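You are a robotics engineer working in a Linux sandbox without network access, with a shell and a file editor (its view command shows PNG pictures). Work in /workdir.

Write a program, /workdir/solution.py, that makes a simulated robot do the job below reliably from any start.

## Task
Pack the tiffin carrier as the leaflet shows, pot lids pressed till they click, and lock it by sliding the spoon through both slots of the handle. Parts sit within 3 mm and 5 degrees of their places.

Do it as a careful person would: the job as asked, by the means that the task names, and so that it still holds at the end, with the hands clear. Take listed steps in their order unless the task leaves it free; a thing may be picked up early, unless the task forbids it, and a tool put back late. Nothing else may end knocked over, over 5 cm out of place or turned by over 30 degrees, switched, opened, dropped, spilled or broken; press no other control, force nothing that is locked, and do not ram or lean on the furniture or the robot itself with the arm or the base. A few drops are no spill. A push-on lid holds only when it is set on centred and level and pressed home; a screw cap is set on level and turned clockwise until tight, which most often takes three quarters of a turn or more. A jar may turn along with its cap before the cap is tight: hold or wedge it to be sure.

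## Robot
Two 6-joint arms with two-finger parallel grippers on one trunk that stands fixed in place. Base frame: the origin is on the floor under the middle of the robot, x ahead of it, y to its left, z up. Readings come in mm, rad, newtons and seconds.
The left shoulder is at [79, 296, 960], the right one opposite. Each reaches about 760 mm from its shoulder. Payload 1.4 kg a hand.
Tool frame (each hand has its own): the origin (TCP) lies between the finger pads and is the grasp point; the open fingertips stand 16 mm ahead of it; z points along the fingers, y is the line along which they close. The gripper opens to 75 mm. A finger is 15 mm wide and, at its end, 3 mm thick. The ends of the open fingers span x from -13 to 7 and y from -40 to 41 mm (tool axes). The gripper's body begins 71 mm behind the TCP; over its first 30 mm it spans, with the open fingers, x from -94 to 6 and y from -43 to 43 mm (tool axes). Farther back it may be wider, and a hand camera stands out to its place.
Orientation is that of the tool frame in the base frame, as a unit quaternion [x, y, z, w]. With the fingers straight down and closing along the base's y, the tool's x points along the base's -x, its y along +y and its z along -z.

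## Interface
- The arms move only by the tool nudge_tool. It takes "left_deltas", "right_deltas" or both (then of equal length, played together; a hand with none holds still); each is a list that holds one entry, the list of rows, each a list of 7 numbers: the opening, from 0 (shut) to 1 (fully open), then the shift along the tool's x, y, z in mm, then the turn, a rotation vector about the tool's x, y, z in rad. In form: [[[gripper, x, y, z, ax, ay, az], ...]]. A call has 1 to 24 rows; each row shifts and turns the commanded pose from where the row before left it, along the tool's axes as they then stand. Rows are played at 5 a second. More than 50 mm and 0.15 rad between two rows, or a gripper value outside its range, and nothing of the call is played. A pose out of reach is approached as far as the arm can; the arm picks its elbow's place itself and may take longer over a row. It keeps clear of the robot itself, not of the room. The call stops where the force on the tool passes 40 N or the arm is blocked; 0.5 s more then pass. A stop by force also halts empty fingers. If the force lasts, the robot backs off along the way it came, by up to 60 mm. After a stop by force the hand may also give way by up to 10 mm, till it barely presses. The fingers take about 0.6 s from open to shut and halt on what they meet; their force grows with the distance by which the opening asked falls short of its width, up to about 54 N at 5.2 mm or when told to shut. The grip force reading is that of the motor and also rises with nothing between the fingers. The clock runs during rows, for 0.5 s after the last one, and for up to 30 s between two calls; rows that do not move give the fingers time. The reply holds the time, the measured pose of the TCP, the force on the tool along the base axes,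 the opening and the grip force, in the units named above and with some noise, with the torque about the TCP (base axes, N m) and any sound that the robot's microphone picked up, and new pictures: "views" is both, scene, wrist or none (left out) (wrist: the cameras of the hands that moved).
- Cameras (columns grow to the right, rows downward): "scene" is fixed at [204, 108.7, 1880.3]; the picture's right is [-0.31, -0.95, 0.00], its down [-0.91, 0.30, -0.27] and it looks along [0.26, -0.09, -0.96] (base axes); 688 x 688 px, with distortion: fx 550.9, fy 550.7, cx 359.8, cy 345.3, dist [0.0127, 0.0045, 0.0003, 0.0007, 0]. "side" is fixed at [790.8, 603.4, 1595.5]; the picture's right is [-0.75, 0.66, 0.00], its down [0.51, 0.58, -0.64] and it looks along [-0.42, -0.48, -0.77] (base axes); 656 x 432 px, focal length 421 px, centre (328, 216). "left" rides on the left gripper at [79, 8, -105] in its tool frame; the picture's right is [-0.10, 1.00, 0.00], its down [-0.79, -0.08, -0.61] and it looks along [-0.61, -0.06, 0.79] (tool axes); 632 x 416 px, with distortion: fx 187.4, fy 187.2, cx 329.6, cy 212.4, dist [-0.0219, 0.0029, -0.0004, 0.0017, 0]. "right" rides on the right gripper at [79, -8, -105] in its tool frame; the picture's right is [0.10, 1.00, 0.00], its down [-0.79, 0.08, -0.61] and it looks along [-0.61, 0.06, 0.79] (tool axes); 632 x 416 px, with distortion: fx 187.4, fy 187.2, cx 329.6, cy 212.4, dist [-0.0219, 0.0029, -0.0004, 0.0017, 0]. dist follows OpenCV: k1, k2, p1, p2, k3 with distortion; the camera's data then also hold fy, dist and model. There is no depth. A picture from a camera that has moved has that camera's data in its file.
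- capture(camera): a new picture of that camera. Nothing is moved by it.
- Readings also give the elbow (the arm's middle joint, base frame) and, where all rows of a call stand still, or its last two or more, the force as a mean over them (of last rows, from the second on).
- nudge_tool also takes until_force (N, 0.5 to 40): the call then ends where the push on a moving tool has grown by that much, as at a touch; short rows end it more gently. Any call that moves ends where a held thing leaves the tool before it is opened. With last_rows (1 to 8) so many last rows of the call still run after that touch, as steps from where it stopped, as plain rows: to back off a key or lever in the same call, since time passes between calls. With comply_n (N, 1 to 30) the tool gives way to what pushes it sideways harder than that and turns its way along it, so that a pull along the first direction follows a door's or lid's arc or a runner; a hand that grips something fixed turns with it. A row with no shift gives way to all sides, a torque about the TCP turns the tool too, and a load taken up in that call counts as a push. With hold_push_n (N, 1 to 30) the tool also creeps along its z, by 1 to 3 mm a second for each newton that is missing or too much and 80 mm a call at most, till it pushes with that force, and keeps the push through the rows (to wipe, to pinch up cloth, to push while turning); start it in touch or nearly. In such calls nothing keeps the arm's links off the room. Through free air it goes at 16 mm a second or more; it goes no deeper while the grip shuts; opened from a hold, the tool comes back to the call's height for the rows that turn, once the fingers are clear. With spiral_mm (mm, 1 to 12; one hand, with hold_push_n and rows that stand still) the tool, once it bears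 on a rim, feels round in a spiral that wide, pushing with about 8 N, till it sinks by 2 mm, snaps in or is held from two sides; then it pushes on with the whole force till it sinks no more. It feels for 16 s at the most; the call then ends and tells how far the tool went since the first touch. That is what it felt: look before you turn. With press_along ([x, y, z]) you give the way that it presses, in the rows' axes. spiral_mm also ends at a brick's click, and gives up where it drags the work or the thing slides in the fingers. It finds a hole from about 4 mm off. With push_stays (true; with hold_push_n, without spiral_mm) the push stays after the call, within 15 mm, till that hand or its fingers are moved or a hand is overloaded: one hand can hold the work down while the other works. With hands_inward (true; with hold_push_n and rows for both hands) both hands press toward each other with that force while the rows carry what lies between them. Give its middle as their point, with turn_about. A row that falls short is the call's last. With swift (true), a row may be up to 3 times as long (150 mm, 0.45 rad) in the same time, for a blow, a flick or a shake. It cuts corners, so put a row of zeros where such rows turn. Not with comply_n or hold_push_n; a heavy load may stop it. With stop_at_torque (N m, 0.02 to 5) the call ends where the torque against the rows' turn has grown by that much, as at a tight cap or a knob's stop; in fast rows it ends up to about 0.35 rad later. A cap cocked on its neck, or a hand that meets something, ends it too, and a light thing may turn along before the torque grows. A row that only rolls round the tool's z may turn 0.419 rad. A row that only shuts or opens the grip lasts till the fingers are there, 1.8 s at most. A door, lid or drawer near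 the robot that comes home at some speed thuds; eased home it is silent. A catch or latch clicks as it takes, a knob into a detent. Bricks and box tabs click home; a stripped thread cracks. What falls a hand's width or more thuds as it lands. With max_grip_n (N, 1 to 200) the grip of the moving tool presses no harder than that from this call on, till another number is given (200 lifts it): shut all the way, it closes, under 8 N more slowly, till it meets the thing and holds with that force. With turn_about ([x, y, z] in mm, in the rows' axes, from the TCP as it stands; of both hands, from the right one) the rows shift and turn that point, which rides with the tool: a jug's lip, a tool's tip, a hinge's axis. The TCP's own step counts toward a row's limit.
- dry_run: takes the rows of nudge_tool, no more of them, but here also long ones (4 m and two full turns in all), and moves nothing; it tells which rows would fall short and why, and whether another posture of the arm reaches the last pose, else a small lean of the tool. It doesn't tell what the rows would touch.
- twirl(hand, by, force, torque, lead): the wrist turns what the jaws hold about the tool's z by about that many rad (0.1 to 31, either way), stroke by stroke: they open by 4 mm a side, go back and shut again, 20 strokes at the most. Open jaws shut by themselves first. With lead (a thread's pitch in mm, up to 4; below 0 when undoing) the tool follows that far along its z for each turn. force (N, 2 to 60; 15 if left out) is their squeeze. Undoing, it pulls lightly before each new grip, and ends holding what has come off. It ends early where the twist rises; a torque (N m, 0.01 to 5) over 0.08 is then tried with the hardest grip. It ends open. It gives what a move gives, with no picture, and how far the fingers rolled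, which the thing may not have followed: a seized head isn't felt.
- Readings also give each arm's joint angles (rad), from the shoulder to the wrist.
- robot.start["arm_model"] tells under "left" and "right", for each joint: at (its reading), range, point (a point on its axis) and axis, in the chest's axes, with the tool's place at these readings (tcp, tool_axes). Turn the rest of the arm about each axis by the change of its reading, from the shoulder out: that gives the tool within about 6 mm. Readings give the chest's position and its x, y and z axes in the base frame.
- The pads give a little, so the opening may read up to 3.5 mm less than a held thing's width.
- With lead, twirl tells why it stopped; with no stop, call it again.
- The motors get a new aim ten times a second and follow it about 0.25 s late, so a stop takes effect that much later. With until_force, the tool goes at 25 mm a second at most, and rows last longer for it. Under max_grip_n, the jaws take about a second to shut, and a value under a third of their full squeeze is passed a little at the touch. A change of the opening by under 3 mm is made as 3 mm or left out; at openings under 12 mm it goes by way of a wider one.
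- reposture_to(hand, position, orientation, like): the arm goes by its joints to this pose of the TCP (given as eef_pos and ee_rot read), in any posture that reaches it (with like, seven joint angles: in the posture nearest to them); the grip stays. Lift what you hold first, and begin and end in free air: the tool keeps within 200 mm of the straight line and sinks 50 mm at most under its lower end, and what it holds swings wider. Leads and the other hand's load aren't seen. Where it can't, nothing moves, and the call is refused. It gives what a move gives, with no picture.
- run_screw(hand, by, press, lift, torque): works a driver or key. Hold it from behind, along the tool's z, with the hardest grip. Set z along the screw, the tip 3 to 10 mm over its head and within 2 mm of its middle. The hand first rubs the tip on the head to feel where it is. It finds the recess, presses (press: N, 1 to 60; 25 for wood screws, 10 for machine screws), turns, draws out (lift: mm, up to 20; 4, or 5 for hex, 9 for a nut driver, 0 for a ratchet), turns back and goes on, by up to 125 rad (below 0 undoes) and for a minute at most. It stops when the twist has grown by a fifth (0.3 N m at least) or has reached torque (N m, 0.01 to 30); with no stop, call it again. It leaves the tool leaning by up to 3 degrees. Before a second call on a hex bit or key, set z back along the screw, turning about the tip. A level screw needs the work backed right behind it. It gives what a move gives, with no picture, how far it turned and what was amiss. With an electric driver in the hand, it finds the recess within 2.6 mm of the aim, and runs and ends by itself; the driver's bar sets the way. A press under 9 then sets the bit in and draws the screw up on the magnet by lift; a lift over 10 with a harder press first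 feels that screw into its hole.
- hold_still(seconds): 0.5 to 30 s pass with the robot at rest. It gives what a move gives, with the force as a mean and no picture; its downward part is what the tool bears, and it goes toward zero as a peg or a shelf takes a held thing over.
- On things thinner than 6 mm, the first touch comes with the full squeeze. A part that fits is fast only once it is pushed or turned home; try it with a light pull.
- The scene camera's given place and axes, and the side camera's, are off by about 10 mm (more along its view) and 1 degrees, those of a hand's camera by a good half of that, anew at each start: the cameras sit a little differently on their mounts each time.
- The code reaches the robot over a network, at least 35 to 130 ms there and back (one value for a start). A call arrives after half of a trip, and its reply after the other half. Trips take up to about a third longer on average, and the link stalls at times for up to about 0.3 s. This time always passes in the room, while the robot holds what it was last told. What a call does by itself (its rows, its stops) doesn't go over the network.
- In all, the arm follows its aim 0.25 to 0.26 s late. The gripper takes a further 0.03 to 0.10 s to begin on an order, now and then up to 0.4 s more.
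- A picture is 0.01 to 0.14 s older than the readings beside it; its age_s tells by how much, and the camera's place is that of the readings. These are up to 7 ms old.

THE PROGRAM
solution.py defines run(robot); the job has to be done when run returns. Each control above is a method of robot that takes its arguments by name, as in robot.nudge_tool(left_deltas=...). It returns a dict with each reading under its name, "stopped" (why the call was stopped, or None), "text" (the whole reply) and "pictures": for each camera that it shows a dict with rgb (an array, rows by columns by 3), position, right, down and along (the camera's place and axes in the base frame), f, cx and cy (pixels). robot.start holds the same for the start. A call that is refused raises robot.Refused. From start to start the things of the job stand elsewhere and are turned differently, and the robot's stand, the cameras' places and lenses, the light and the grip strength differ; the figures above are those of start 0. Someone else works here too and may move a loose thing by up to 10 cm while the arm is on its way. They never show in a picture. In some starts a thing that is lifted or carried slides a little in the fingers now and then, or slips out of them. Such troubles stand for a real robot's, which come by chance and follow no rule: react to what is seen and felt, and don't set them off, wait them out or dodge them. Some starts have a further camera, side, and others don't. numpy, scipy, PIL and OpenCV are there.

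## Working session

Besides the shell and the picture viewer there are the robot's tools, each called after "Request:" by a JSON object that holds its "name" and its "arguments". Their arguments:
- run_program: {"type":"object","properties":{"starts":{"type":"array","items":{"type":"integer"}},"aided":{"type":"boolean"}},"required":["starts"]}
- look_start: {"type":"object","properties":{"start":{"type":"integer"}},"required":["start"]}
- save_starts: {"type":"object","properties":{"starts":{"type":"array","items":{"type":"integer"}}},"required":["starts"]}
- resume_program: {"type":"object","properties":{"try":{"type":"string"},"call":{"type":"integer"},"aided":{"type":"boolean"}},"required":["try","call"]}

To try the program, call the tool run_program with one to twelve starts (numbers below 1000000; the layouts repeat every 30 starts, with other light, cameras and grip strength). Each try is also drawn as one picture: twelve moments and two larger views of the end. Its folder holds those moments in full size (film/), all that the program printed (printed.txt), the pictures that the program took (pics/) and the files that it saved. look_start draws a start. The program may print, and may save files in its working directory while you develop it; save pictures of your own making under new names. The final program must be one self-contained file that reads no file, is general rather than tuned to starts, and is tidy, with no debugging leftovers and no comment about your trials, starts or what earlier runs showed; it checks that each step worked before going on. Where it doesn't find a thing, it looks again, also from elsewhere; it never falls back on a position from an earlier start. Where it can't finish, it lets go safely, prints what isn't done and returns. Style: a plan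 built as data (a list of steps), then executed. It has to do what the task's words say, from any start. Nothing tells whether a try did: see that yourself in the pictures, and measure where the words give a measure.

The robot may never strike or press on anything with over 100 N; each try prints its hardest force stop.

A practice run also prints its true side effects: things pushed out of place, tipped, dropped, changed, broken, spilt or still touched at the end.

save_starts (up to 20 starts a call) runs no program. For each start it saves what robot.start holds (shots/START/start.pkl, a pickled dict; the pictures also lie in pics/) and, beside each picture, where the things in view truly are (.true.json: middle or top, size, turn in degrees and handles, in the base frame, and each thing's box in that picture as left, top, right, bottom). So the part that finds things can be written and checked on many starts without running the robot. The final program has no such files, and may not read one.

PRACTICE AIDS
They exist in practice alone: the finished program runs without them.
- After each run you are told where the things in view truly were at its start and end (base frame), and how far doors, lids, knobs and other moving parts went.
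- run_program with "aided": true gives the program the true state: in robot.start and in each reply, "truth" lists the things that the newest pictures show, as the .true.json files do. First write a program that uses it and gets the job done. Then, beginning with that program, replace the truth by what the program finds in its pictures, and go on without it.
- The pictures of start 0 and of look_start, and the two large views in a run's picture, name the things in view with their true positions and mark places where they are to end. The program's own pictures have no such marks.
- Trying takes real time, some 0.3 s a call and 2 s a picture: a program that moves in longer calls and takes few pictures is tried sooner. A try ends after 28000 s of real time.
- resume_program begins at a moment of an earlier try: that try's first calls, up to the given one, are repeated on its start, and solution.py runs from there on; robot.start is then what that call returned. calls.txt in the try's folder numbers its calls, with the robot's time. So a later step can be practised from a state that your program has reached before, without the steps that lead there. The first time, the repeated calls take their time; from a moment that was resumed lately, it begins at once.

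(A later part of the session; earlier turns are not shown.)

```bash
cd /workdir; for s in 31 35 37 43 52; do echo == $s; grep -n -A2 'max_grip_n.: 3}' runs/026_start$s/log.txt | awk -F: '{print}' | grep -v creep | cut -c1-170 | sed 's/ t[0-9.]* r[0-9.]*//' | tail -n +13 | head -14; done
```

```text
== 31
661:   c431 r2 [506.2 -442.6 781.7] lag [0.9 -1.3 -0.2] 0.4 F [-0 0 2] g17.7/7  STOP the right arm was stopped: stopped in row 2 (right hand): the held thing 
662-time_s: 697.4
663-left_eef_pos: [131.6, 481.7, 1008.8]
--
697:   c440 r2 [506.1 -443.3 781.2] lag [0.6 0.2 -0.5] 0.2 F [-0 -1 0] g19.4/3    {'max_grip_n': 3}
698-   c441 r4 [505.4 -443.2 834.0] lag [0.7 -0.1 1.4] 0.3 F [1 -0 -2] g19.4/3 T[496 -439 821 y-90 t4]   
--
727:   c458 r2 [403.7 -440.9 779.9] lag [0.6 -0.5 0.6] 0.2 F [-1 0 1] g17.7/2  STOP the right arm was stopped: stopped in row 2 (right hand): the held thing l
728-time_s: 742.1
729-left_eef_pos: [131.7, 481.6, 1008.5]
--
777:   c475 r2 [454.9 -443.3 781.0] lag [0.2 -0.1 -0.2] 0.2 F [0 0 1] g17.7/7  STOP the right arm was stopped: stopped in row 2 (right hand): the held thing l
778-time_s: 766.9
779-left_eef_pos: [131.8, 481.4, 1008.5]
== 35
650:   c429 r2 [479.3 -454.4 780.7] lag [1.8 0.8 1.0] 0.3 F [-1 -1 1] g17.9/6  STOP the right arm was stopped: stopped in row 2 (right hand): the held thing l
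651-time_s: 703.4
652-left_eef_pos: [120.0, 515.4, 1010.3]
--
688:   c440 r2 [479.5 -456.4 781.0] lag [-0.2 0.6 0.2] 0.2 F [-0 0 0] g19.6/3    {'max_grip_n': 3}
689-   c441 r4 [477.7 -456.6 835.5] lag [1.1 0.6 0.8] 0.2 F [-1 -0 -2] g19.6/3 T[446 -441 823 y-90 t1]   
--
722:   c461 r2 [376.3 -454.4 779.5] lag [0.9 0.4 0.1] 0.4 F [-2 1 1] g13.2/12  STOP the right arm was stopped: stopped in row 2 (right hand): the held thing l
723-time_s: 755.4
724-left_eef_pos: [120.0, 515.3, 1010.3]
--
760:   c471 r2 [379.5 -434.6 781.7] lag [0.5 -1.0 0.2] 0.1 F [1 0 -0] g16.8/0    {'max_grip_n': 3}
761-!! roll: the fingers missed the roll
762-   c472 r1 [379.5 -434.5 781.7] lag [0.5 -1.1 0.2] 0.1 F [0 -0 0] g24.9/0    {'max_grip_n': 200}
== 37
584:   c380 r2 [329.0 -341.1 779.9] lag [-0.0 -1.9 -0.5] 0.4 F [1 -0 0] g13.3/7  STOP the right arm was stopped: stopped in row 2 (right hand): the held thing
585-time_s: 637.7
586-left_eef_pos: [156.2, 497.5, 1006.1]
--
621:   c390 r2 [327.3 -340.9 780.6] lag [0.8 0.1 0.2] 0.1 F [-0 0 0] g16.6/0    {'max_grip_n': 3}
622-!! roll: the fingers missed the roll
623-   c391 r1 [327.2 -340.8 780.6] lag [0.9 0.0 0.2] 0.2 F [-0 0 1] g24.7/0    {'max_grip_n': 200}
--
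641:   c405 r2 [433.7 -342.9 780.8] lag [-0.3 -0.6 -0.4] 0.1 F [2 2 -1] g18.7/14  STOP the right arm was stopped: stopped in row 2 (right hand): the held thin
642-time_s: 674.8
643-left_eef_pos: [156.6, 497.5, 1006.0]
--
677:   c414 r2 [435.1 -342.0 781.1] lag [-0.1 -0.1 -0.2] 0.2 F [0 0 1] g19.5/3    {'max_grip_n': 3}
678-   c415 r4 [435.9 -342.4 834.7] lag [0.0 0.0 1.2] 0.2 F [0 -0 -2] g19.5/2 T[450 -341 823 y-90 t5]   
== 43
678:   c446 r2 [374.9 -511.1 782.3] lag [0.7 0.3 -2.6] 0.1 F [-3 1 0] g18.4/0  STOP the right arm was stopped: stopped in row 2 (right hand): the held thing l
679-time_s: 667.8
680-left_eef_pos: [141.3, 524.9, 1009.1]
--
714:   c455 r2 [374.0 -510.2 781.9] lag [0.4 0.7 -0.5] 0.1 F [0 -0 1] g17.2/0    {'max_grip_n': 3}
715-!! roll: the fingers missed the roll
716-   c456 r1 [374.1 -510.1 782.1] lag [0.3 0.6 -0.7] 0.1 F [1 1 -0] g25.3/0    {'max_grip_n': 200}
--
733:   c469 r2 [371.8 -509.7 781.8] lag [-0.2 0.2 0.5] 0.2 F [0 -1 -0] g16.6/1    {'max_grip_n': 3}
734-   c470 r4 [370.5 -510.1 836.2] lag [0.9 0.9 1.1] 0.4 F [0 0 -3] g16.6/1 T[388 -489 823 y-89 t0]   
--
765:   c493 r2 [369.7 -509.4 781.4] lag [-0.8 -0.2 0.7] 0.2 F [-1 0 -0] g16.6/0    {'max_grip_n': 3}
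766-!! roll: the fingers missed the roll
767-  FRAME [540.6 -131.1 758.2 0.0 -0.0 169.7] | white laddoo [33.8 -0.7 61.3 0.7 -3.5 179.9] T[521 -109 837 y10 t2] | yellow tin [-1.7 0.2 107.4 0.5 -3.2 179.6] 
== 52
639:   c403 r2 [384.2 -371.1 781.2] lag [1.5 -0.4 -0.1] 0.3 F [0 0 1] g17.6/5    {'max_grip_n': 3}
640-   c404 r4 [384.3 -372.2 837.2] lag [1.3 0.1 -0.9] 0.2 F [-1 0 -1] g17.6/5 T[398 -341 825 y-90 t0]   
--
675:   c424 r2 [333.5 -372.6 780.3] lag [3.1 0.4 -0.3] 0.3 F [-1 -0 0] g19.5/3    {'max_grip_n': 3}
676-   c425 r4 [333.9 -371.5 833.3] lag [2.1 -0.8 1.1] 0.4 F [-1 1 -2] g19.5/3 T[345 -340 822 y-91 t1]   
--
708:   c443 r2 [282.9 -372.6 780.5] lag [1.1 -0.1 -0.0] 0.4 F [0 -0 0] g18.6/4    {'max_grip_n': 3}
709-   c444 r4 [281.9 -372.2 834.3] lag [2.5 -0.2 0.7] 0.5 F [0 0 -1] g18.6/5 T[294 -340 823 y-91 t1]   
```

```bash
cd /workdir; sed -n 712,762p runs/026_start35/log.txt | grep -v 'left_\|creep' | cut -c1-230; grep -n 'max_grip_n.: 3}' runs/026_start3[1357]/log.txt runs/026_start43/log.txt | cut -c1-20,20-140 | sed 's/ t[0-9.]* r[0-9.]*//; s/lag.*F//' | awk '{print}' | grep -o 'start[0-9]*\|g[0-9.]*/[0-9]*' | paste -sd' '
```

```text
 WAY roll right cost 7.1 drop 8 from [ 376.4 -446.2  759. ] pick h-90 p40 r-0 put h82 p41 r-1 grip [-0.   5.6 21.9]
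   c454 r24 t746.6 r12.5 [374.2 -452.2 836.2] lag [-0.2 0.2 -0.6] 0.3 F [1 -0 1] g24.4/0    
   c455 r1 t747.8 r2.4 [373.5 -452.2 835.3] lag [0.5 0.2 0.3] 0.3 F [-1 0 0] g32.5/0    {'max_grip_n': 200}
  LOOK 108 c456 r hand[0.6 -0.2 0.2 0.0 0.0 -0.0] fg0.50  | roll 187 s0.32 c1.0 d[0.1 2.6 0.0 -0.0 0.0 -0.1]
   c457 r1 t750.1 r4.0 [374.2 -454.8 835.7] lag [1.3 0.5 0.2] 0.4 F [-0 1 0] g32.5/0    
  LOOK 109 c458 r hand[0.0 0.2 0.0 -0.0 0.0 0.0] fg0.52  | roll 191 s0.32 c1.0 d[0.2 0.4 0.0 0.0 0.0 -0.0]
   c459 r2 t751.8 r3.3 [374.8 -455.5 810.4] lag [1.1 1.0 -2.0] 0.3 F [-0 -0 -1] g32.5/0    
   c460 r3 t753.3 r3.4 [376.3 -454.3 780.7] lag [0.8 0.3 -1.1] 0.3 F [0 0 1] g32.5/0    
   c461 r2 t755.4 r4.6 [376.3 -454.4 779.5] lag [0.9 0.4 0.1] 0.4 F [-2 1 1] g13.2/12  STOP the right arm was stopped: stopped in row 2 (right hand): the held thing left the tool; the commanded pose is now the measured one  {'max_
time_s: 755.4
right_eef_pos: [347.1, -451.0, 775.6]
right_ee_rot: [0.69, 0.639, -0.241, 0.241]
right_wrist_force: [-2.4, 0.8, 0.8]
right_mean force: [-0.53, -0.27, 0.21]
right_ft_torque: [0.01, 0.01, -0.01]
right_finger_gap: 13.2
right_finger_force: 11.5
right_joint angles: [-0.265, 0.417, 0.0, 2.29, 0.248, 2.244, 1.318]
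right_elbow: [183.0, -333.1, 1201.1]
right joints allow a turn about the tool's z of: [0.698, -3.491]
chest position: [-0.1, -0.1, 960.1]
chest axes: [[1.0, 0.0, 0.0], [0.0, 1.0, 0.0], [0.0, 0.0, 1.0]]
stopped in row 2 (right hand): the held thing left the tool; the commanded pose is now the measured one
!! roll: the right arm was stopped: stopped in row 2 (right hand): the held thing left the tool; the commanded pose is now the measured one
   c462 r1 t756.4 r2.0 [376.1 -454.6 779.5] lag [0.2 0.2 0.0] 0.0 F [0 0 -1] g24.9/0    {'max_grip_n': 200}
   c463 r2 t757.6 r2.9 [376.1 -453.8 806.5] lag [0.9 -0.2 0.1] 0.3 F [0 -1 -1] g24.9/0    
   c464 r3 t759.1 r2.9 [375.9 -454.5 836.0] lag [1.4 0.2 -0.4] 0.3 F [3 -1 -1] g24.9/0    
 WAY roll right cost 7.9 drop 8 from [ 376.1 -449.2  759. ] pick h-90 p20 r-10 put h82 p21 r-11 grip [ -2.3 -14.1  23.2]
   c465 r3 t760.7 r2.8 [387.9 -435.1 836.4] lag [1.2 0.1 -0.4] 0.3 F [-1 1 -1] g24.9/0    
   c466 r1 t762.0 r2.2 [388.1 -434.8 836.3] lag [1.0 -0.2 -0.3] 0.2 F [1 -0 0] g31.9/0    {'max_grip_n': 200}
  LOOK 110 c467 r hand[-0.2 0.6 -0.3 -0.1 -0.0 0.0] fg0.52  | roll 170 s0.30 c1.0 d[-1.4 -0.3 -0.0 0.0 -0.0 0.1]
  LOOK 111 c467 r hand[-0.0 0.1 -0.0 -0.0 -0.0 0.0] fg0.52  | roll 170 s0.30 c1.0 d[-0.1 -0.2 -0.0 0.0 0.0 0.1]
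   c468 r2 t764.0 r3.2 [386.7 -433.8 808.6] lag [-1.3 -0.8 0.3] 0.4 F [0 0 2] g31.9/0    
   c469 r2 t765.2 r2.0 [378.9 -434.0 782.7] lag [0.4 -1.1 -0.5] 0.4 F [1 0 0] g31.9/0    
   c470 r1 t766.2 r2.7 [380.1 -434.6 782.7] lag [-0.1 -1.0 -0.8] 0.5 F [-0 1 0] g31.9/0    
   c471 r2 t768.0 r4.3 [379.5 -434.6 781.7] lag [0.5 -1.0 0.2] 0.1 F [1 0 -0] g16.8/0    {'max_grip_n': 3}
!! roll: the fingers missed the roll
   c472 r1 t769.2 r2.6 [379.5 -434.5 781.7] lag [0.5 -1.1 0.2] 0.1 F [0 -0 0] g24.9/0    {'max_grip_n': 200}
start31 g36.5/4 start31 g35.7/7 start31 g37.0/7 start31 g36.9/7 start31 g17.7/7 start31 g19.4/3 start31 g17.7/2 start31 g17.7/7 start31 g19.9/2 start33 g36.7/6 start33 g36.7/6 start33 g37.0/7 start33 g37.2/7 start33 g19.9/3 start33 g19.6/2 start33 g19.9/2 start33 g17.9/5 start33 g20.2/2 start33 g19.9/2 start35 g37.0/2 start35 g36.7/3 start35 g36.7/5 start35 g36.7/5 start35 g17.9/6 start35 g19.6/3 start35 g13.2/12 start35 g16.8/0 start35 g18.8/0 start35 g16.8/0 start35 g16.8/1 start35 g16.8/0 start35 g16.8/1 start37 g37.2/3 start37 g36.7/3 start37 g37.2/6 start37 g36.7/4 start37 g13.3/7 start37 g16.6/0 start37 g18.7/14 start37 g19.5/3 start37 g17.7/0 start37 g18.7/0 start37 g16.6/1 start43 g37.3/3 start43 g36.8/2 start43 g36.3/6 start43 g36.8/2 start43 g18.4/0 start43 g17.2/0 start43 g16.6/1 start43 g16.6/0 start43 g19.6/3 start43 g18.6/5
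```

```bash
cd /workdir; cat src/s2*.py | sed -n 1,221p
```

```text
# ---------------------------------------------------------------- the parts
# Each part's origin is the middle of its underside; y runs from strap to strap.

HALF_TURNS, ANY_TURN = headings(180), headings(10)
ROUND = dict(turns=ANY_TURN, shown=(1, 1, 1, 1, 1, 0))
ALONG_Y = turn(X, -90)
TIN_RADIUS, TIN_BORE, TIN_HEIGHT, TIN_FLOOR, TIN_PITCH = 66.0, 62.8, 56.0, 3.4, 50.0
FRAME_FLOOR, STRAP_INSIDE, STRAP_OUTSIDE, STRAP_TOP = 3.7, 67.6, 70.4, 210.7
TIN_BAND = ring(TIN_RADIUS, 23, 24)
SEATS = [turn(Z, angle) @ shift(34.0, 0, TIN_FLOOR) for angle in (0, 120, 240)]


def frame_shape():
    shape = Shape(60, headings(4, 180), HALF_TURNS)
    shape.circle(shift(z=7), 65.4)
    shape.circle(shift(z=7), TIN_BORE)
    shape.tube(0, TIN_BORE, 0, FRAME_FLOOR)
    shape.tube(TIN_BORE, 65.4, 0, 7)
    for side in HALF_TURNS:
        for y in STRAP_INSIDE, STRAP_OUTSIDE:
            half = np.array([[13, y, 10], [13, y, 199], [8.3, y, STRAP_TOP]])
            shape.path(carry(side, np.r_[half, half[::-1] * [-1, 1, 1]]))
            shape.rectangle(side @ shift(0, y, 182.5) @ ALONG_Y, 7, 3.3)
        shape.box((-13, STRAP_INSIDE, 0), (13, STRAP_OUTSIDE, 200), side)
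        shape.box((-9, STRAP_INSIDE, 200), (9, STRAP_OUTSIDE, STRAP_TOP), side)
    shape.paint("steel", np.r_[ring(8, FRAME_FLOOR), ring(52, FRAME_FLOOR)], ring(76, 4))
    return shape


def tin_shape(colour):
    shape = Shape(60, headings(6, 180), STILL if colour == "red" else HALF_TURNS)
    for radius, z in (TIN_RADIUS, TIN_HEIGHT), (TIN_BORE, TIN_HEIGHT), (TIN_RADIUS, 34.2), (TIN_RADIUS, 12.6):
        shape.circle(shift(z=z), radius)
    shape.rod((0, 0, 12), (0, 0, 54), TIN_RADIUS)
    shape.tube(TIN_BORE, TIN_RADIUS, 6, TIN_HEIGHT)
    shape.tube(0, 61, 0, TIN_FLOOR)
    shape.tube(58, 62, TIN_FLOOR, 7)
    for side in HALF_TURNS:
        for x, y, z in (17.4, 75.8, 50), (14.8, 73.2, 50), (17.4, 75.8, 40.2):
            shape.path(carry(side, [(-x, 65, z), (-x, y, z), (x, y, z), (x, 65, z)]), spacing=1.8)
        shape.box((-17.5, 73.2, 40), (17.5, 76, 50), side)
        shape.box((-17.5, 65, 40), (-15, 76, 50), side)
        shape.box((15, 65, 40), (17.5, 76, 50), side)
    if colour == "red":
        for seat in SEATS:
            shape.circle(seat @ shift(z=3), 22.2)
    if colour == "yellow":
        for x in -51, -17, 17, 51:
            shape.box((x - 1.2, -28, TIN_FLOOR), (x + 1.2, 28, 10))
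    shape.paint("steel", ring(64.5, TIN_HEIGHT), ring(73, TIN_HEIGHT))
    return shape


def pot_shape():
    shape = Shape(18, slack=0.2, **ROUND)
    shape.circle(shift(z=35), 20)
    shape.circle(shift(z=35), 18)
    shape.rod((0, 0, 3), (0, 0, 34), 20)
    shape.tube(18.2, 20, 0, 35)
    shape.tube(0, 18.2, 0, 29.4)
    shape.paint("chutney", ring(9, 29.5), ring(27, 29.5))
    return shape


def pot_lid_shape():
    shape = Shape(20, slack=0.15, **ROUND)
    shape.circle(shift(z=11.3), 22.7)
    shape.circle(shift(z=0.3), 22.7)
    shape.tube(0, 22.7, 0, 11)
    shape.paint("blue", ring(15, 11), ring(30, 8))
    return shape


def divider_shape():
    shape = Shape(30, headings(5, 90), headings(90))
    for angle in 45, -45:
        blade = turn(Z, angle)
        shape.rectangle(blade @ shift(z=36), 60, 1.3)
        shape.box((-60, -1.3, 0), (60, 1.3, 36), blade)
        for x in -60, 60:
            shape.path(carry(blade, [(x, 0, 1), (x, 0, 35)]))
    return shape


def laddoo_shape(colour):
    shape = Shape(16, turns=ANY_TURN, shown=(1, 1, 1, 0, 0, 0), slack=0.3)
    shape.globes.append((np.array([0, 0, 17.7]), np.array([19, 19, 17.7])))
    shape.tube(0, 0.7, 17.7, 17.7, padding=18)
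    shape.paint(colour, ring(10, 32.5), ring(26, 17.7))
    return shape


def roll_shape():
    shape = Shape(9, headings(10, 180), HALF_TURNS, shown=(1, 1, 1, 1, 0, 1), slack=0.15)
    shape.rod((0, -32, 10.3), (0, 32, 10.3), 10.5)
    for y in -35.5, 35.5:
        shape.circle(shift(0, y, 10.3) @ ALONG_Y, 9.5)
    shape.tube(0, 9.5, -35, 35, shift(z=10.3) @ ALONG_Y, padding=1)
    shape.paint("white", [(0, y, 20.8) for y in range(-28, 29, 7)], ring(1, 10.3) * [19, 50, 1])
    return shape


def lid_shape():
    shape = Shape(50, np.r_[STILL, headings(30) @ shift(z=21) @ turn(X, 21)], **ROUND)
    shape.circle(shift(z=8), TIN_RADIUS)
    shape.circle(shift(z=24), 14.2)
    shape.tube(0, TIN_RADIUS, 5.5, 8)
    shape.tube(0, 61, 0, 5.5)
    shape.tube(0, 30, 8, 12.5)
    shape.tube(0, 14.2, 8, 24)
    shape.paint("black", ring(8, 24), ring(35, 8))
    return shape


def handle_shape():
    shape = Shape(15, headings(6, 180), HALF_TURNS)
    shape.rod((0, -37, 70.3), (0, 37, 70.3), 8.5)
    shape.tube(0, 8.5, -38, 38, shift(z=70.3) @ ALONG_Y)
    for side in HALF_TURNS:
        shape.circle(side @ shift(0, 38, 70.3) @ ALONG_Y, 8.5)
        shape.rectangle(side @ shift(0, 69.3, 42.8), 17.3, 5.6)
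        shape.rectangle(side @ shift(0, 75, 13.5) @ ALONG_Y, 8.5, 4.5)
        for x, y in product((-17.3, 17.3), (63.7, 74.9)):
            shape.path(carry(side, [(x, y, 1), (x, y, 42)]))
        shape.box((-17.3, 63.7, 0), (17.3, 74.9, 42.8), side)
        shape.box((-2.5, 38, 68), (2.5, 66, 73), side)
        shape.box((-2.5, 64, 43), (2.5, 71, 70), side)
    shape.paint("black", [(0, y, 78.8) for y in range(-32, 33, 8)], ring(1, 70.3) * [19, 58, 1])
    return shape


def spoon_shape():
    """Its origin lies under the middle of the shank, with the bowl toward -y."""
    shape = Shape(10, headings(3) @ shift(z=15.7))
    half = np.array([[5.1, -61, 2.5], [5.1, 101, 2.5], [0.5, 113, 2.5]])
    shape.path(np.r_[half, half[::-1] * [-1, 1, 1]])
    shape.circle(shift(0, -88.2, 4), 25.5, stretch=17 / 25.5)
    shape.box((-5.1, -64, 0), (5.1, 104, 2.5))
    shape.box((-2, 104, 0), (2, 113, 2.5))
    for y in -80, -96:
        shape.tube(0, 16, -4, 3.5, shift(y=y))
    shape.paint("steel", [(0, y, 3.6) for y in range(-100, 100, 8)], ring(1, 2.5) * [25, 130, 1])
    return shape


def leaflet_shape():
    shape = Shape(0, headings(2, 60))
    sheet = shift(z=5) @ turn(Y, -60) @ shift(150.5)
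    shape.rectangle(sheet, 150.5, 210.5, spacing=7)
    shape.box((-150.5, -210.5, -3), (150.5, 210.5, 0), sheet)
    shape.paint("white", carry(sheet, list(product((-147, -140), range(-200, 201, 50), [0]))))
    return shape


# ---------------------------------------------------------------- the gripper, in its tool frame

# Cuts through a finger: z, x of its back edge, its thickness. Its front edge is straight.
FINGER = np.array([[16, -3, 2.8], [14, -5, 3.1], [8, -11.7, 4.2], [0, -19.8, 5.5], [-10, -28.1, 7.2],
                   [-22, -38, 12], [-34, -51, 17], [-44, -68, 21], [-52, -94, 24.1], [-63, -94, 24.1]])
FINGER_FRONT = 7.0
PALM = np.array(list(product((-94, 8), (-46, 46), (-62, -88))), float)
MOTOR = np.array(list(product((-70, -15), (-29, 29), (-88, -130))), float)
CAMERA_BALLS = np.array([(x, 0, -120, 7) for x in range(-10, 81, 10)] + [(90, 0, -113, 27)], float)
EXTREMITIES = np.r_[CAMERA_BALLS[-1:], [(-84, -35, -75, 14), (-84, 35, -75, 14), (0, 0, 0, 25)]]


def finger_cuts(gap):
    """The corners of the cuts through both fingers, as (finger, cut, corner, xyz)."""
    cuts = np.array([list(product((back, FINGER_FRONT), (gap / 2, gap / 2 + thickness), [z]))
                     for z, back, thickness in FINGER])
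    return np.array([cuts, cuts * [1, -1, 1]])


@lru_cache
def gripper_balls(gap):
    """Points with radii that cover the fingers, the palm, the motor and the camera."""
    balls = []
    for z in np.r_[16:-28:-4, -28:-64:-7]:
        back, thickness = (np.interp(-z, -FINGER[:, 0], FINGER[:, column]) for column in (1, 2))
        x = FINGER_FRONT - 0.35 * thickness
        while True:
            radius = np.interp(x, (back, FINGER_FRONT), (min(thickness, 8), thickness)) / 2
            balls += [(max(x, back + 0.7 * radius), side * (gap / 2 + radius), z, radius) for side in (-1, 1)]
            if x < back + 0.7 * radius:
                break
            x -= radius + 2
    width = max(46, gap / 2 + 24) - 11
    balls += list(product(np.linspace(-83, -3, 7), np.linspace(-width, width, 6), [-75], [14]))
    balls += [(-84, 0, -96, 16)] + [(-44, 0, z, 30) for z in range(-100, -201, -20)]
    return np.r_[np.array(balls, float), CAMERA_BALLS]


def gripper_shape(gap, side):
    """The edges of the fingers that their own camera sees. The two grippers mirror each other."""
    shape = Shape()
    front = np.c_[np.full(8, 6.9), FINGER[1:9, 2], FINGER[1:9, 0]]
    back = np.c_[FINGER[1:6, 1], (10.4 - FINGER[1:6, 0]) / 22.5, FINGER[1:6, 0]]
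    edges = [(sign, edge) for sign in (1, -1) for edge in [front] + [back] * (gap > 40)]
    edges.append((1, np.array([[7.5, 5, -60.9], [7.5, 20, -60.9]])))
    if gap > 60:
        edges += [(1, np.array([[3, 24.15, -61.1], [-14, 24.15, -61.1]])),
                  (-1, np.array([[7.8, -8, -62.9], [7.8, -33, -62.9]])),
                  (-1, np.array([[4.6, -35.1, -64], [4.6, -35.1, -69]]))]
    for sign, edge in edges:
        shape.path((edge + [0, gap / 2, 0]) * [1, -sign * side, 1], spacing=2)
    return shape


def pinch(depth, pitch):
    """The tool's pose when its pads reach that deep below a level edge along x, centred on the origin."""
    cos, sin = np.cos(np.radians(pitch)), np.sin(np.radians(pitch))
    front = FINGER[0, 0] - (depth + min(sin, 0) * 10) / cos
    span = (26.8 - 0.92 * front) / (cos + 0.92 * sin)
    return pointing(0, pitch) @ shift(span / 2 * cos - FINGER_FRONT, 0, -front - span / 2 * sin)


def nip(x, z, pitch):
    """The tool's pose when the spot (x, z) of its pads lies beside the origin."""
    return pointing(0, pitch) @ shift(-x, 0, -z)
```

```bash
cd /workdir; ls runs | tail -22; cat extra.py; for d in runs/025*; do echo == $d; grep -v 'left_\|right_\|creep\|chest\|time_s\|LOOK' $d/log.txt | cut -c1-150 | sed 's/ t[0-9.]* r[0-9.]*//; s/lag.*F/F/' | tail -40; done | head -120
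```

```text
021_start0
022_start0
023_start0
024_start0
024_start13
024_start2
024_start22
024_start3
024_start9
025_start13
025_start2
025_start22
026_start30
026_start31
026_start32
026_start33
026_start34
026_start35
026_start37
026_start39
026_start43
026_start52

def run(robot):
    G.robot = robot; G.f = open('log.txt', 'w'); job = Job(Proxy()); w = job.world
    key = round(robot.start['left_eef_pos'][0] + robot.start['right_eef_pos'][1], 1); mode = SUBSETS.get(key, SUBSETS[None])[0]
    job.find_lost()
    def way_for(name, part):
        H = HANDLING[name]; best = None
        for arm in w.arms:
            tools = part.pose @ part.shape.turns[:, None] @ H.grips
            c = strain(arm, np.stack([tools, drawn_back(tools, 25), drawn_back(tools, 55)], 2), H.width + H.spare, w.solids(), 4)
            i, k = np.unravel_index(c.argmin(), c.shape)
            if best is None or c.min() < best.cost: best = Way(c.min(), arm, part, part.pose @ part.shape.turns[i], H.grips[k], np.eye(4), 0)
        for a in w.arms:
            if a is not best.arm: job.park(a)
        return best
    if mode == 0:
        tests = {'roll': [(0, 1), (18.2, 200), (17.7, 3)], 'orange laddoo': [(0, 1), (36.3, 3)], 'white laddoo': [(0, 9), (0, 15)]}
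        for name, T in tests.items():
            for part, (op, f) in zip([b for b in w.bodies if b.name == name], T):
              try:
                way = way_for(name, part); arm = way.arm; H = HANDLING[name]; part.local = way.origin
                job.travel(arm, drawn_back(part.pose @ way.grip, 55)); arm.set_gap(H.width + H.spare); job.watch(arm, part); arm.creep(part.pose @ way.grip, 1.2, leg=30); out = ''
                for k in range(5 if f < 9 or op else 1):
                    arm.opening = op; arm.play([arm.command] * 2, max_grip_n=f); out += f' {arm.gap}/{G.last[arm.side + "_finger_force"]}'
                    if k == 0: arm.play([arm.command] * 8); out += f'>{arm.gap}/{G.last[arm.side + "_finger_force"]}'
                    arm.set_gap(H.width + H.spare)
                log(name, v(part.pose[:2, 3], 0), op, f, out, loud=True); arm.creep(drawn_back(arm.pose, 55), 5, leg=60)
              except Setback as e: log(str(e), loud=True)
    else:
        for name in ['pot'] * 9 + ['yellow tin'] * 4 + ['roll'] * 4 + ['handle'] * 3:
            try:
                job.free_hand()
                if job.lost: job.find_lost()
                part = w[name]; job.way = way = way_for(name, part); arm = way.arm; log('STEP 0', name, 'call', G.calls)
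                job.take(way, Step('pack', name)); T = moved(arm.pose, 15 * Z); arm.go([T])
                for k in range(2): arm.go([moved(T, (0, 0, 60)), moved(T, (-60, 0, 60)), T])
                job.watch(arm, part); arm.creep(job.homes[part] @ inverse(part.local), 2, give=8); job.release(way, None); job.way = None
            except Setback as e: log('!!', str(e)); job.lost += e.lost
    job.finish(); log('DONE', G.calls, loud=True)
== runs/025_start13
   c290 l6 [325.8 435.5 1010.6] F [-2 -1 -1] g16.2/0    
   c292 l6 [142.6 504.6 1010.7] F [0 2 1] g16.2/0    
 locate ['handle'] 2
   c293 l6 [396.2 477.4 1007.8] F [-2 -1 -2] g16.2/0    
   c295 l6 [143.5 503.3 1011.0] F [0 2 0] g16.2/0    
 locate ['handle'] 3
   c296 r12 [423.2 -132.4 1011.7] F [-3 -0 -2] g27.0/0    
   c298 r12 [144.6 -504.6 1008.2] F [-0 1 -0] g27.0/0    
 locate ['handle'] 4
   c299 r12 [424.9 -159.9 1012.1] F [3 1 1] g27.0/0    
   c301 r12 [140.5 -503.3 1005.8] F [-1 2 -2] g27.0/0    
 locate ['handle'] 5
   c302 r12 [387.5 -174.9 1010.4] F [-3 -2 -2] g27.0/0    
   c304 r12 [144.0 -504.7 1007.0] F [-1 1 -1] g27.0/0    
STEP 0 handle call 304
   c305 r12 [484.1 -137.4 889.0] F [-3 -1 0] g27.0/0    
   c306 r1 [484.0 -137.9 888.3] F [2 1 -0] g29.9/0    {'max_grip_n': 200}
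!! the handle is not where it was
   c308 r12 [140.5 -503.6 1008.5] F [0 2 -1] g29.9/0    
 locate ['handle'] 1
   c310 l6 [326.1 434.6 1008.5] F [-2 -0 -1] g16.2/0    
   c312 l6 [143.0 502.9 1009.0] F [1 2 2] g16.2/0    
 locate ['handle'] 2
   c313 l6 [397.8 475.9 1010.0] F [-3 -2 -2] g16.2/0    
   c315 l6 [143.7 504.4 1007.8] F [0 2 -0] g16.2/0    
 locate ['handle'] 3
   c316 r12 [423.5 -134.0 1010.3] F [-4 -2 -2] g29.9/0    
   c318 r12 [144.9 -504.4 1006.3] F [-0 2 -2] g29.9/0    
 locate ['handle'] 4
   c319 r12 [423.3 -158.9 1009.9] F [3 1 1] g29.9/0    
   c321 r12 [141.2 -505.2 1006.6] F [-1 2 -0] g29.9/0    
 locate ['handle'] 5
   c322 r12 [386.6 -175.3 1010.0] F [-3 -1 -3] g29.9/0    
   c324 r12 [142.2 -505.4 1007.6] F [-1 1 -2] g29.9/0    
STEP 0 handle call 324
   c325 r12 [485.8 -136.4 890.8] F [-3 -1 -1] g29.9/0    
   c326 r1 [485.9 -136.1 891.0] F [-2 -1 0] g29.9/0    {'max_grip_n': 200}
!! the handle is not where it was
   c328 r12 [143.2 -502.8 1008.7] F [-0 2 -1] g29.9/0    
DONE 328
== runs/025_start2
   c73 r2 [519.4 -342.6 842.1] F [-4 0 -0] g48.6/0    
   c74 r1 [519.7 -342.6 842.3] F [-3 1 0] g48.6/0    {'max_grip_n': 200}
   c76 r2 [521.5 -342.9 817.2] F [0 0 1] g48.6/0    
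   c77 r3 [526.7 -345.0 788.7] F [-4 0 0] g48.6/0    
   c78 r1 [528.1 -345.0 789.8] F [2 -1 -0] g48.6/0    
   c79 r1 [526.1 -344.3 787.4] F [-0 -0 0] g48.6/0    
   c80 r1 [527.0 -343.9 788.3] F [-1 0 0] g48.6/0    
   c81 r2 [527.0 -343.3 789.0] F [-1 -1 1] g36.7/4    {'max_grip_n': 3}
   c82 r8 [527.0 -343.3 789.0] F [-1 1 -1] g36.7/5    
   c83 r1 [527.0 -343.3 789.1] F [-0 -1 0] g48.8/0    {'max_grip_n': 200}
   c84 r2 [527.0 -343.5 789.1] F [0 0 0] g36.7/5    {'max_grip_n': 3}
   c85 r1 [527.0 -343.5 789.1] F [0 0 1] g48.8/0    {'max_grip_n': 200}
   c86 r2 [527.0 -343.5 789.1] F [-0 0 -0] g36.7/5    {'max_grip_n': 3}
   c87 r1 [526.9 -343.5 789.1] F [-0 -0 1] g48.8/0    {'max_grip_n': 200}
   c88 r2 [526.9 -343.5 789.1] F [-0 -0 0] g36.7/5    {'max_grip_n': 3}
   c89 r1 [526.9 -343.5 789.1] F [0 -0 -1] g48.8/0    {'max_grip_n': 200}
   c90 r2 [526.9 -343.5 789.1] F [-0 1 1] g36.7/5    {'max_grip_n': 3}
   c91 r1 [526.9 -343.5 789.1] F [1 0 -1] g48.8/0    {'max_grip_n': 200}
orange laddoo [529 -342] 36.3 3  36.7/4.4>36.7/5.2 36.7/5.0 36.7/4.9 36.7/5.0 36.7/5.4
   c92 r4 [517.4 -343.3 841.0] F [0 0 -2] g48.8/0    
   c93 r3 [449.5 -413.2 842.4] F [1 -1 0] g48.8/0    
   c94 r1 [449.4 -413.5 842.5] F [1 -1 -0] g48.8/0    {'max_grip_n': 200}
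   c96 r2 [454.5 -414.6 817.6] F [0 0 1] g48.8/0    
   c97 r3 [457.7 -413.8 789.9] F [-2 1 1] g48.8/0    
   c98 r2 [457.9 -413.4 789.3] F [0 -1 -0] g37.4/8    {'max_grip_n': 9}
   c99 r8 [457.8 -413.4 789.3] F [1 -1 -0] g37.4/8    
   c100 r1 [457.8 -413.6 789.2] F [1 -1 0] g49.5/0    {'max_grip_n': 200}
white laddoo [460 -412] 0 9  37.4/8.5>37.4/8.1
   c101 r4 [446.8 -411.7 842.8] F [-0 2 -1] g49.5/0    
   c102 r16 [521.5 -404.2 844.5] F [-2 0 1] g49.5/0    
   c103 r1 [521.6 -404.3 844.7] F [-1 -0 0] g49.5/0    {'max_grip_n': 200}
   c105 r2 [523.5 -405.4 817.5] F [-4 2 1] g49.5/0    
   c106 r3 [525.9 -412.3 789.1] F [-0 -0 1] g49.5/0    
   c107 r2 [525.9 -412.5 789.1] F [-0 -1 0] g37.2/13    {'max_grip_n': 15}
   c108 r8 [525.9 -412.5 789.1] F [-0 -1 2] g37.2/13    
   c109 r1 [525.9 -412.4 789.0] F [-1 0 1] g49.3/0    {'max_grip_n': 200}
white laddoo [529 -412] 0 15  37.2/13.0>37.2/12.6
   c110 r4 [522.5 -404.3 840.2] F [1 -1 -1] g49.3/0    
   c111 r13 [142.1 -505.9 1006.6] F [-0 1 -1] g49.3/0    
DONE 111
== runs/025_start22
   c68 r2 [529.0 -284.0 788.1] F [-0 0 1] g35.7/6    {'max_grip_n': 1}
   c69 r1 [529.0 -284.0 788.1] F [0 -1 -0] g48.6/0    {'max_grip_n': 200}
   c70 r2 [529.0 -284.0 788.1] F [0 0 1] g36.4/3    {'max_grip_n': 1}
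   c71 r1 [529.0 -284.0 788.1] F [0 0 0] g49.3/0    {'max_grip_n': 200}
orange laddoo [530 -284] 0 1  36.4/2.2>36.4/2.1 36.8/1.3 36.4/3.3 35.7/6.2 36.4/3.4
   c72 r4 [518.6 -287.6 839.0] F [1 0 -1] g49.3/0    
   c73 r19 [446.6 -278.8 843.3] F [3 0 -0] g49.3/0    
   c74 r1 [446.5 -278.8 843.2] F [2 0 0] g49.3/0    {'max_grip_n': 200}
   c76 r2 [449.6 -278.3 818.7] F [-1 0 1] g49.3/0    
   c77 r3 [451.7 -279.7 789.0] F [0 1 0] g49.3/0    
   c78 r2 [451.8 -279.6 787.6] F [2 0 0] g35.7/7    {'max_grip_n': 3}
   c79 r8 [451.8 -279.6 787.6] F [2 1 1] g35.7/7    
   c80 r1 [450.8 -279.8 787.2] F [1 0 0] g48.6/0    {'max_grip_n': 200}
   c81 r2 [451.4 -279.5 788.1] F [-1 -0 0] g35.3/9  STOP the right arm was stopped: stopped in row 2 (right hand)
right joints allow a turn about the tool's z of: [3.316, -0.698]
stopped in row 2 (right hand): the held thing left the tool; the commanded pose is now the measured one
the right arm was stopped: stopped in row 2 (right hand): the held thing left the tool; the commanded pose is now the measured one
   c82 r3 [447.6 -293.0 813.9] F [4 2 -2] g35.3/8    
   c83 r3 [445.4 -306.1 839.9] F [0 0 -2] g35.3/9    
   c84 r3 [443.3 -317.4 868.1] F [1 1 -1] g35.3/8    
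   c85 r1 [449.3 -347.7 845.5] F [-3 0 0] g35.3/8    
   c86 r1 [449.2 -347.6 845.5] F [-1 0 0] g49.3/0    {'max_grip_n': 200}
   c88 r2 [454.4 -348.9 818.7] F [-1 0 0] g49.3/0    
   c89 r3 [457.8 -350.3 788.1] F [-1 0 1] g49.3/0    
   c90 r2 [457.4 -350.8 788.4] F [0 0 0] g36.8/12    {'max_grip_n': 9}
   c91 r8 [457.3 -350.9 788.3] F [1 -0 -0] g36.8/12    
   c92 r1 [457.3 -350.7 788.3] F [0 1 0] g48.6/0    {'max_grip_n': 200}
white laddoo [460 -353] 0 9  36.8/12.2>36.8/11.9
   c93 r4 [448.1 -347.3 840.5] F [0 0 -1] g48.6/0    
   c94 r2 [517.8 -347.7 844.1] F [-4 -0 0] g48.6/0    
   c95 r1 [518.0 -347.8 844.4] F [-2 -0 -0] g48.6/0    {'max_grip_n': 200}
   c97 r2 [521.9 -349.3 817.2] F [1 -1 1] g48.6/0    
   c98 r3 [526.0 -352.7 789.2] F [-2 1 1] g48.6/0    
   c99 r2 [526.2 -352.1 788.4] F [0 -0 0] g36.8/13    {'max_grip_n': 15}
   c100 r8 [526.2 -352.1 788.4] F [-1 0 0] g36.8/13    
   c101 r1 [526.3 -352.0 788.2] F [1 -0 0] g48.6/0    {'max_grip_n': 200}
white laddoo [528 -353] 0 15  36.8/13.2>36.8/12.9
```

```bash
cd /workdir; for d in runs/025_start2 runs/025_start22; do echo == $d; grep -h '^roll\|^orange\|stopped:' $d/log.txt | cut -c1-150;  grep 'max_grip' $d/log.txt | sed 's/ t[0-9.]* r[0-9.]*//; s/\[.*\] g/ g/; s/STOP.*tool/STOP/; s/the commanded.*one//; s/max_grip_n//' | head -38 | tr -s ' ' | paste -sd' '; done; sed -n 1,12p runs/026_start35/calls.txt; grep -n '^46[01]' runs/026_start35/calls.txt; cat runs/026_start35/printed.txt | tail -5; ls runs/026_start35 | grep -v pkl | paste -sd' '
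```

```text
== runs/025_start2
roll [335 -417] 0 1  18.9/3.3>18.9/2.2 20.2/1.1 20.5/0.9 20.9/1.6 20.0/1.2
   c36 r2 t66.0 r2.4 [387.4 -422.3 778.8] lag [0.3 0.1 1.1] 0.2 F [0 -1 -0] g17.8/5  STOP the right arm was stopped: stopped in row 2 (right hand): th
the right arm was stopped: stopped in row 2 (right hand): the held thing left the tool; the commanded pose is now the measured one
roll [283 -417] 17.7 3  18.0/4.7>18.0/4.3 18.0/4.2 18.0/4.4 18.0/4.6 18.7/2.8
orange laddoo [460 -342] 0 1  36.3/3.9>36.3/3.6 36.7/2.1 36.5/3.8 36.3/3.8 36.7/2.1
orange laddoo [529 -342] 36.3 3  36.7/4.4>36.7/5.2 36.7/5.0 36.7/4.9 36.7/5.0 36.7/5.4
 c11 r1 g33.4/0 {'': 200}  c15 r2 g18.9/3 {'': 1}  c17 r1 g33.0/0 {'': 200}  c18 r2 g20.2/1 {'': 1}  c19 r1 g33.2/0 {'': 200}  c20 r2 g20.5/1 {'': 1}  c21 r1 g33.4/0 {'': 200}  c22 r2 g20.9/2 {'': 1}  c23 r1 g32.8/0 {'': 200}  c24 r2 g20.0/1 {'': 1}  c25 r1 g33.0/0 {'': 200}  c28 r1 g33.0/0 {'': 200}  c33 r2 g18.7/3 {'': 200}  c35 r1 g32.6/0 {'': 200}  c36 r2 g17.8/5 STOP; {'': 200}  c40 r1 g32.8/0 {'': 200}  c44 r2 g18.0/5 {'': 3}  c46 r1 g33.0/0 {'': 200}  c47 r2 g18.0/4 {'': 3}  c48 r1 g33.0/0 {'': 200}  c49 r2 g18.0/4 {'': 3}  c50 r1 g33.0/0 {'': 200}  c51 r2 g18.0/5 {'': 3}  c52 r1 g33.0/0 {'': 200}  c53 r2 g18.7/3 {'': 3}  c54 r1 g32.8/0 {'': 200}  c57 r1 g48.6/0 {'': 200}  c61 r2 g36.3/4 {'': 1}  c63 r1 g49.5/0 {'': 200}  c64 r2 g36.7/2 {'': 1}  c65 r1 g48.8/0 {'': 200}  c66 r2 g36.5/4 {'': 1}  c67 r1 g48.4/0 {'': 200}  c68 r2 g36.3/4 {'': 1}  c69 r1 g49.3/0 {'': 200}  c70 r2 g36.7/2 {'': 1}  c71 r1 g48.6/0 {'': 200}  c74 r1 g48.6/0 {'': 200}
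== runs/025_start22
roll [335 -353] 0 1  20.3/1.6>20.3/1.0 20.3/0.6 15.0/14.2 18.2/2.0 17.5/1.8
roll [386 -355] 18.2 200  17.8/4.3>17.8/4.6 18.5/3.1 17.5/6.2 17.8/6.2 17.8/5.1
   c53 r2 t85.7 r4.4 [283.0 -365.0 779.6] lag [0.8 0.1 0.3] 0.3 F [0 -0 -0] g17.1/8  STOP the right arm was stopped: stopped in row 2 (right hand): th
the right arm was stopped: stopped in row 2 (right hand): the held thing left the tool; the commanded pose is now the measured one
orange laddoo [530 -284] 0 1  36.4/2.2>36.4/2.1 36.8/1.3 36.4/3.3 35.7/6.2 36.4/3.4
   c81 r2 t126.8 r2.9 [451.4 -279.5 788.1] lag [-0.7 -1.4 -0.0] 0.1 F [-1 -0 0] g35.3/9  STOP the right arm was stopped: stopped in row 2 (right hand)
the right arm was stopped: stopped in row 2 (right hand): the held thing left the tool; the commanded pose is now the measured one
 c11 r1 g32.9/0 {'': 200}  c16 r2 g20.3/2 {'': 1}  c18 r1 g33.2/0 {'': 200}  c19 r2 g20.3/1 {'': 1}  c20 r1 g33.2/0 {'': 200}  c21 r2 g15.0/14 {'': 1}  c22 r1 g32.9/0 {'': 200}  c23 r2 g18.2/2 {'': 1}  c24 r1 g33.2/0 {'': 200}  c25 r2 g17.5/2 {'': 1}  c26 r1 g32.5/0 {'': 200}  c29 r1 g32.5/0 {'': 200}  c33 r2 g17.8/4 {'': 200}  c35 r1 g32.9/0 {'': 200}  c36 r2 g18.5/3 {'': 200}  c37 r1 g32.5/0 {'': 200}  c38 r2 g17.5/6 {'': 200}  c39 r1 g32.5/0 {'': 200}  c40 r2 g17.8/6 {'': 200}  c41 r1 g32.5/0 {'': 200}  c42 r2 g17.8/5 {'': 200}  c43 r1 g32.9/0 {'': 200}  c46 r1 g32.9/0 {'': 200}  c50 r2 g17.8/5 {'': 3}  c52 r1 g32.9/0 {'': 200}  c53 r2 g17.1/8 STOP; {'': 3}  c56 r1 g49.0/0 {'': 200}  c61 r2 g36.4/2 {'': 1}  c63 r1 g49.3/0 {'': 200}  c64 r2 g36.8/1 {'': 1}  c65 r1 g48.6/0 {'': 200}  c66 r2 g36.4/3 {'': 1}  c67 r1 g49.3/0 {'': 200}  c68 r2 g35.7/6 {'': 1}  c69 r1 g48.6/0 {'': 200}  c70 r2 g36.4/3 {'': 1}  c71 r1 g49.3/0 {'': 200}  c74 r1 g49.3/0 {'': 200}
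1 4.5 s nudge_tool
2 6.9 s nudge_tool
3 7.1 s capture
4 16.2 s nudge_tool
5 16.3 s capture
6 20.0 s nudge_tool
7 22.2 s nudge_tool
8 22.4 s capture
9 25.7 s nudge_tool
10 36.4 s nudge_tool
11 42.0 s capture
12 45.1 s nudge_tool
460:460 753.3 s nudge_tool
461:461 755.4 s nudge_tool
roll: the fingers missed the roll
roll: the roll is not where it was
roll: the fingers missed the roll
FAILED 19 roll
DONE call 663
S00.bin S01.bin S02.bin S03.bin S04.bin S05.bin S06.bin S07.bin S08.bin S09.bin S10.bin S11.bin S12.bin S13.bin S14.bin S15.bin S16.bin S17.bin S18.bin S19.bin S20.bin S21.bin S22.bin S23.bin calls.txt film film.png log.txt pics printed.txt solution.py
```

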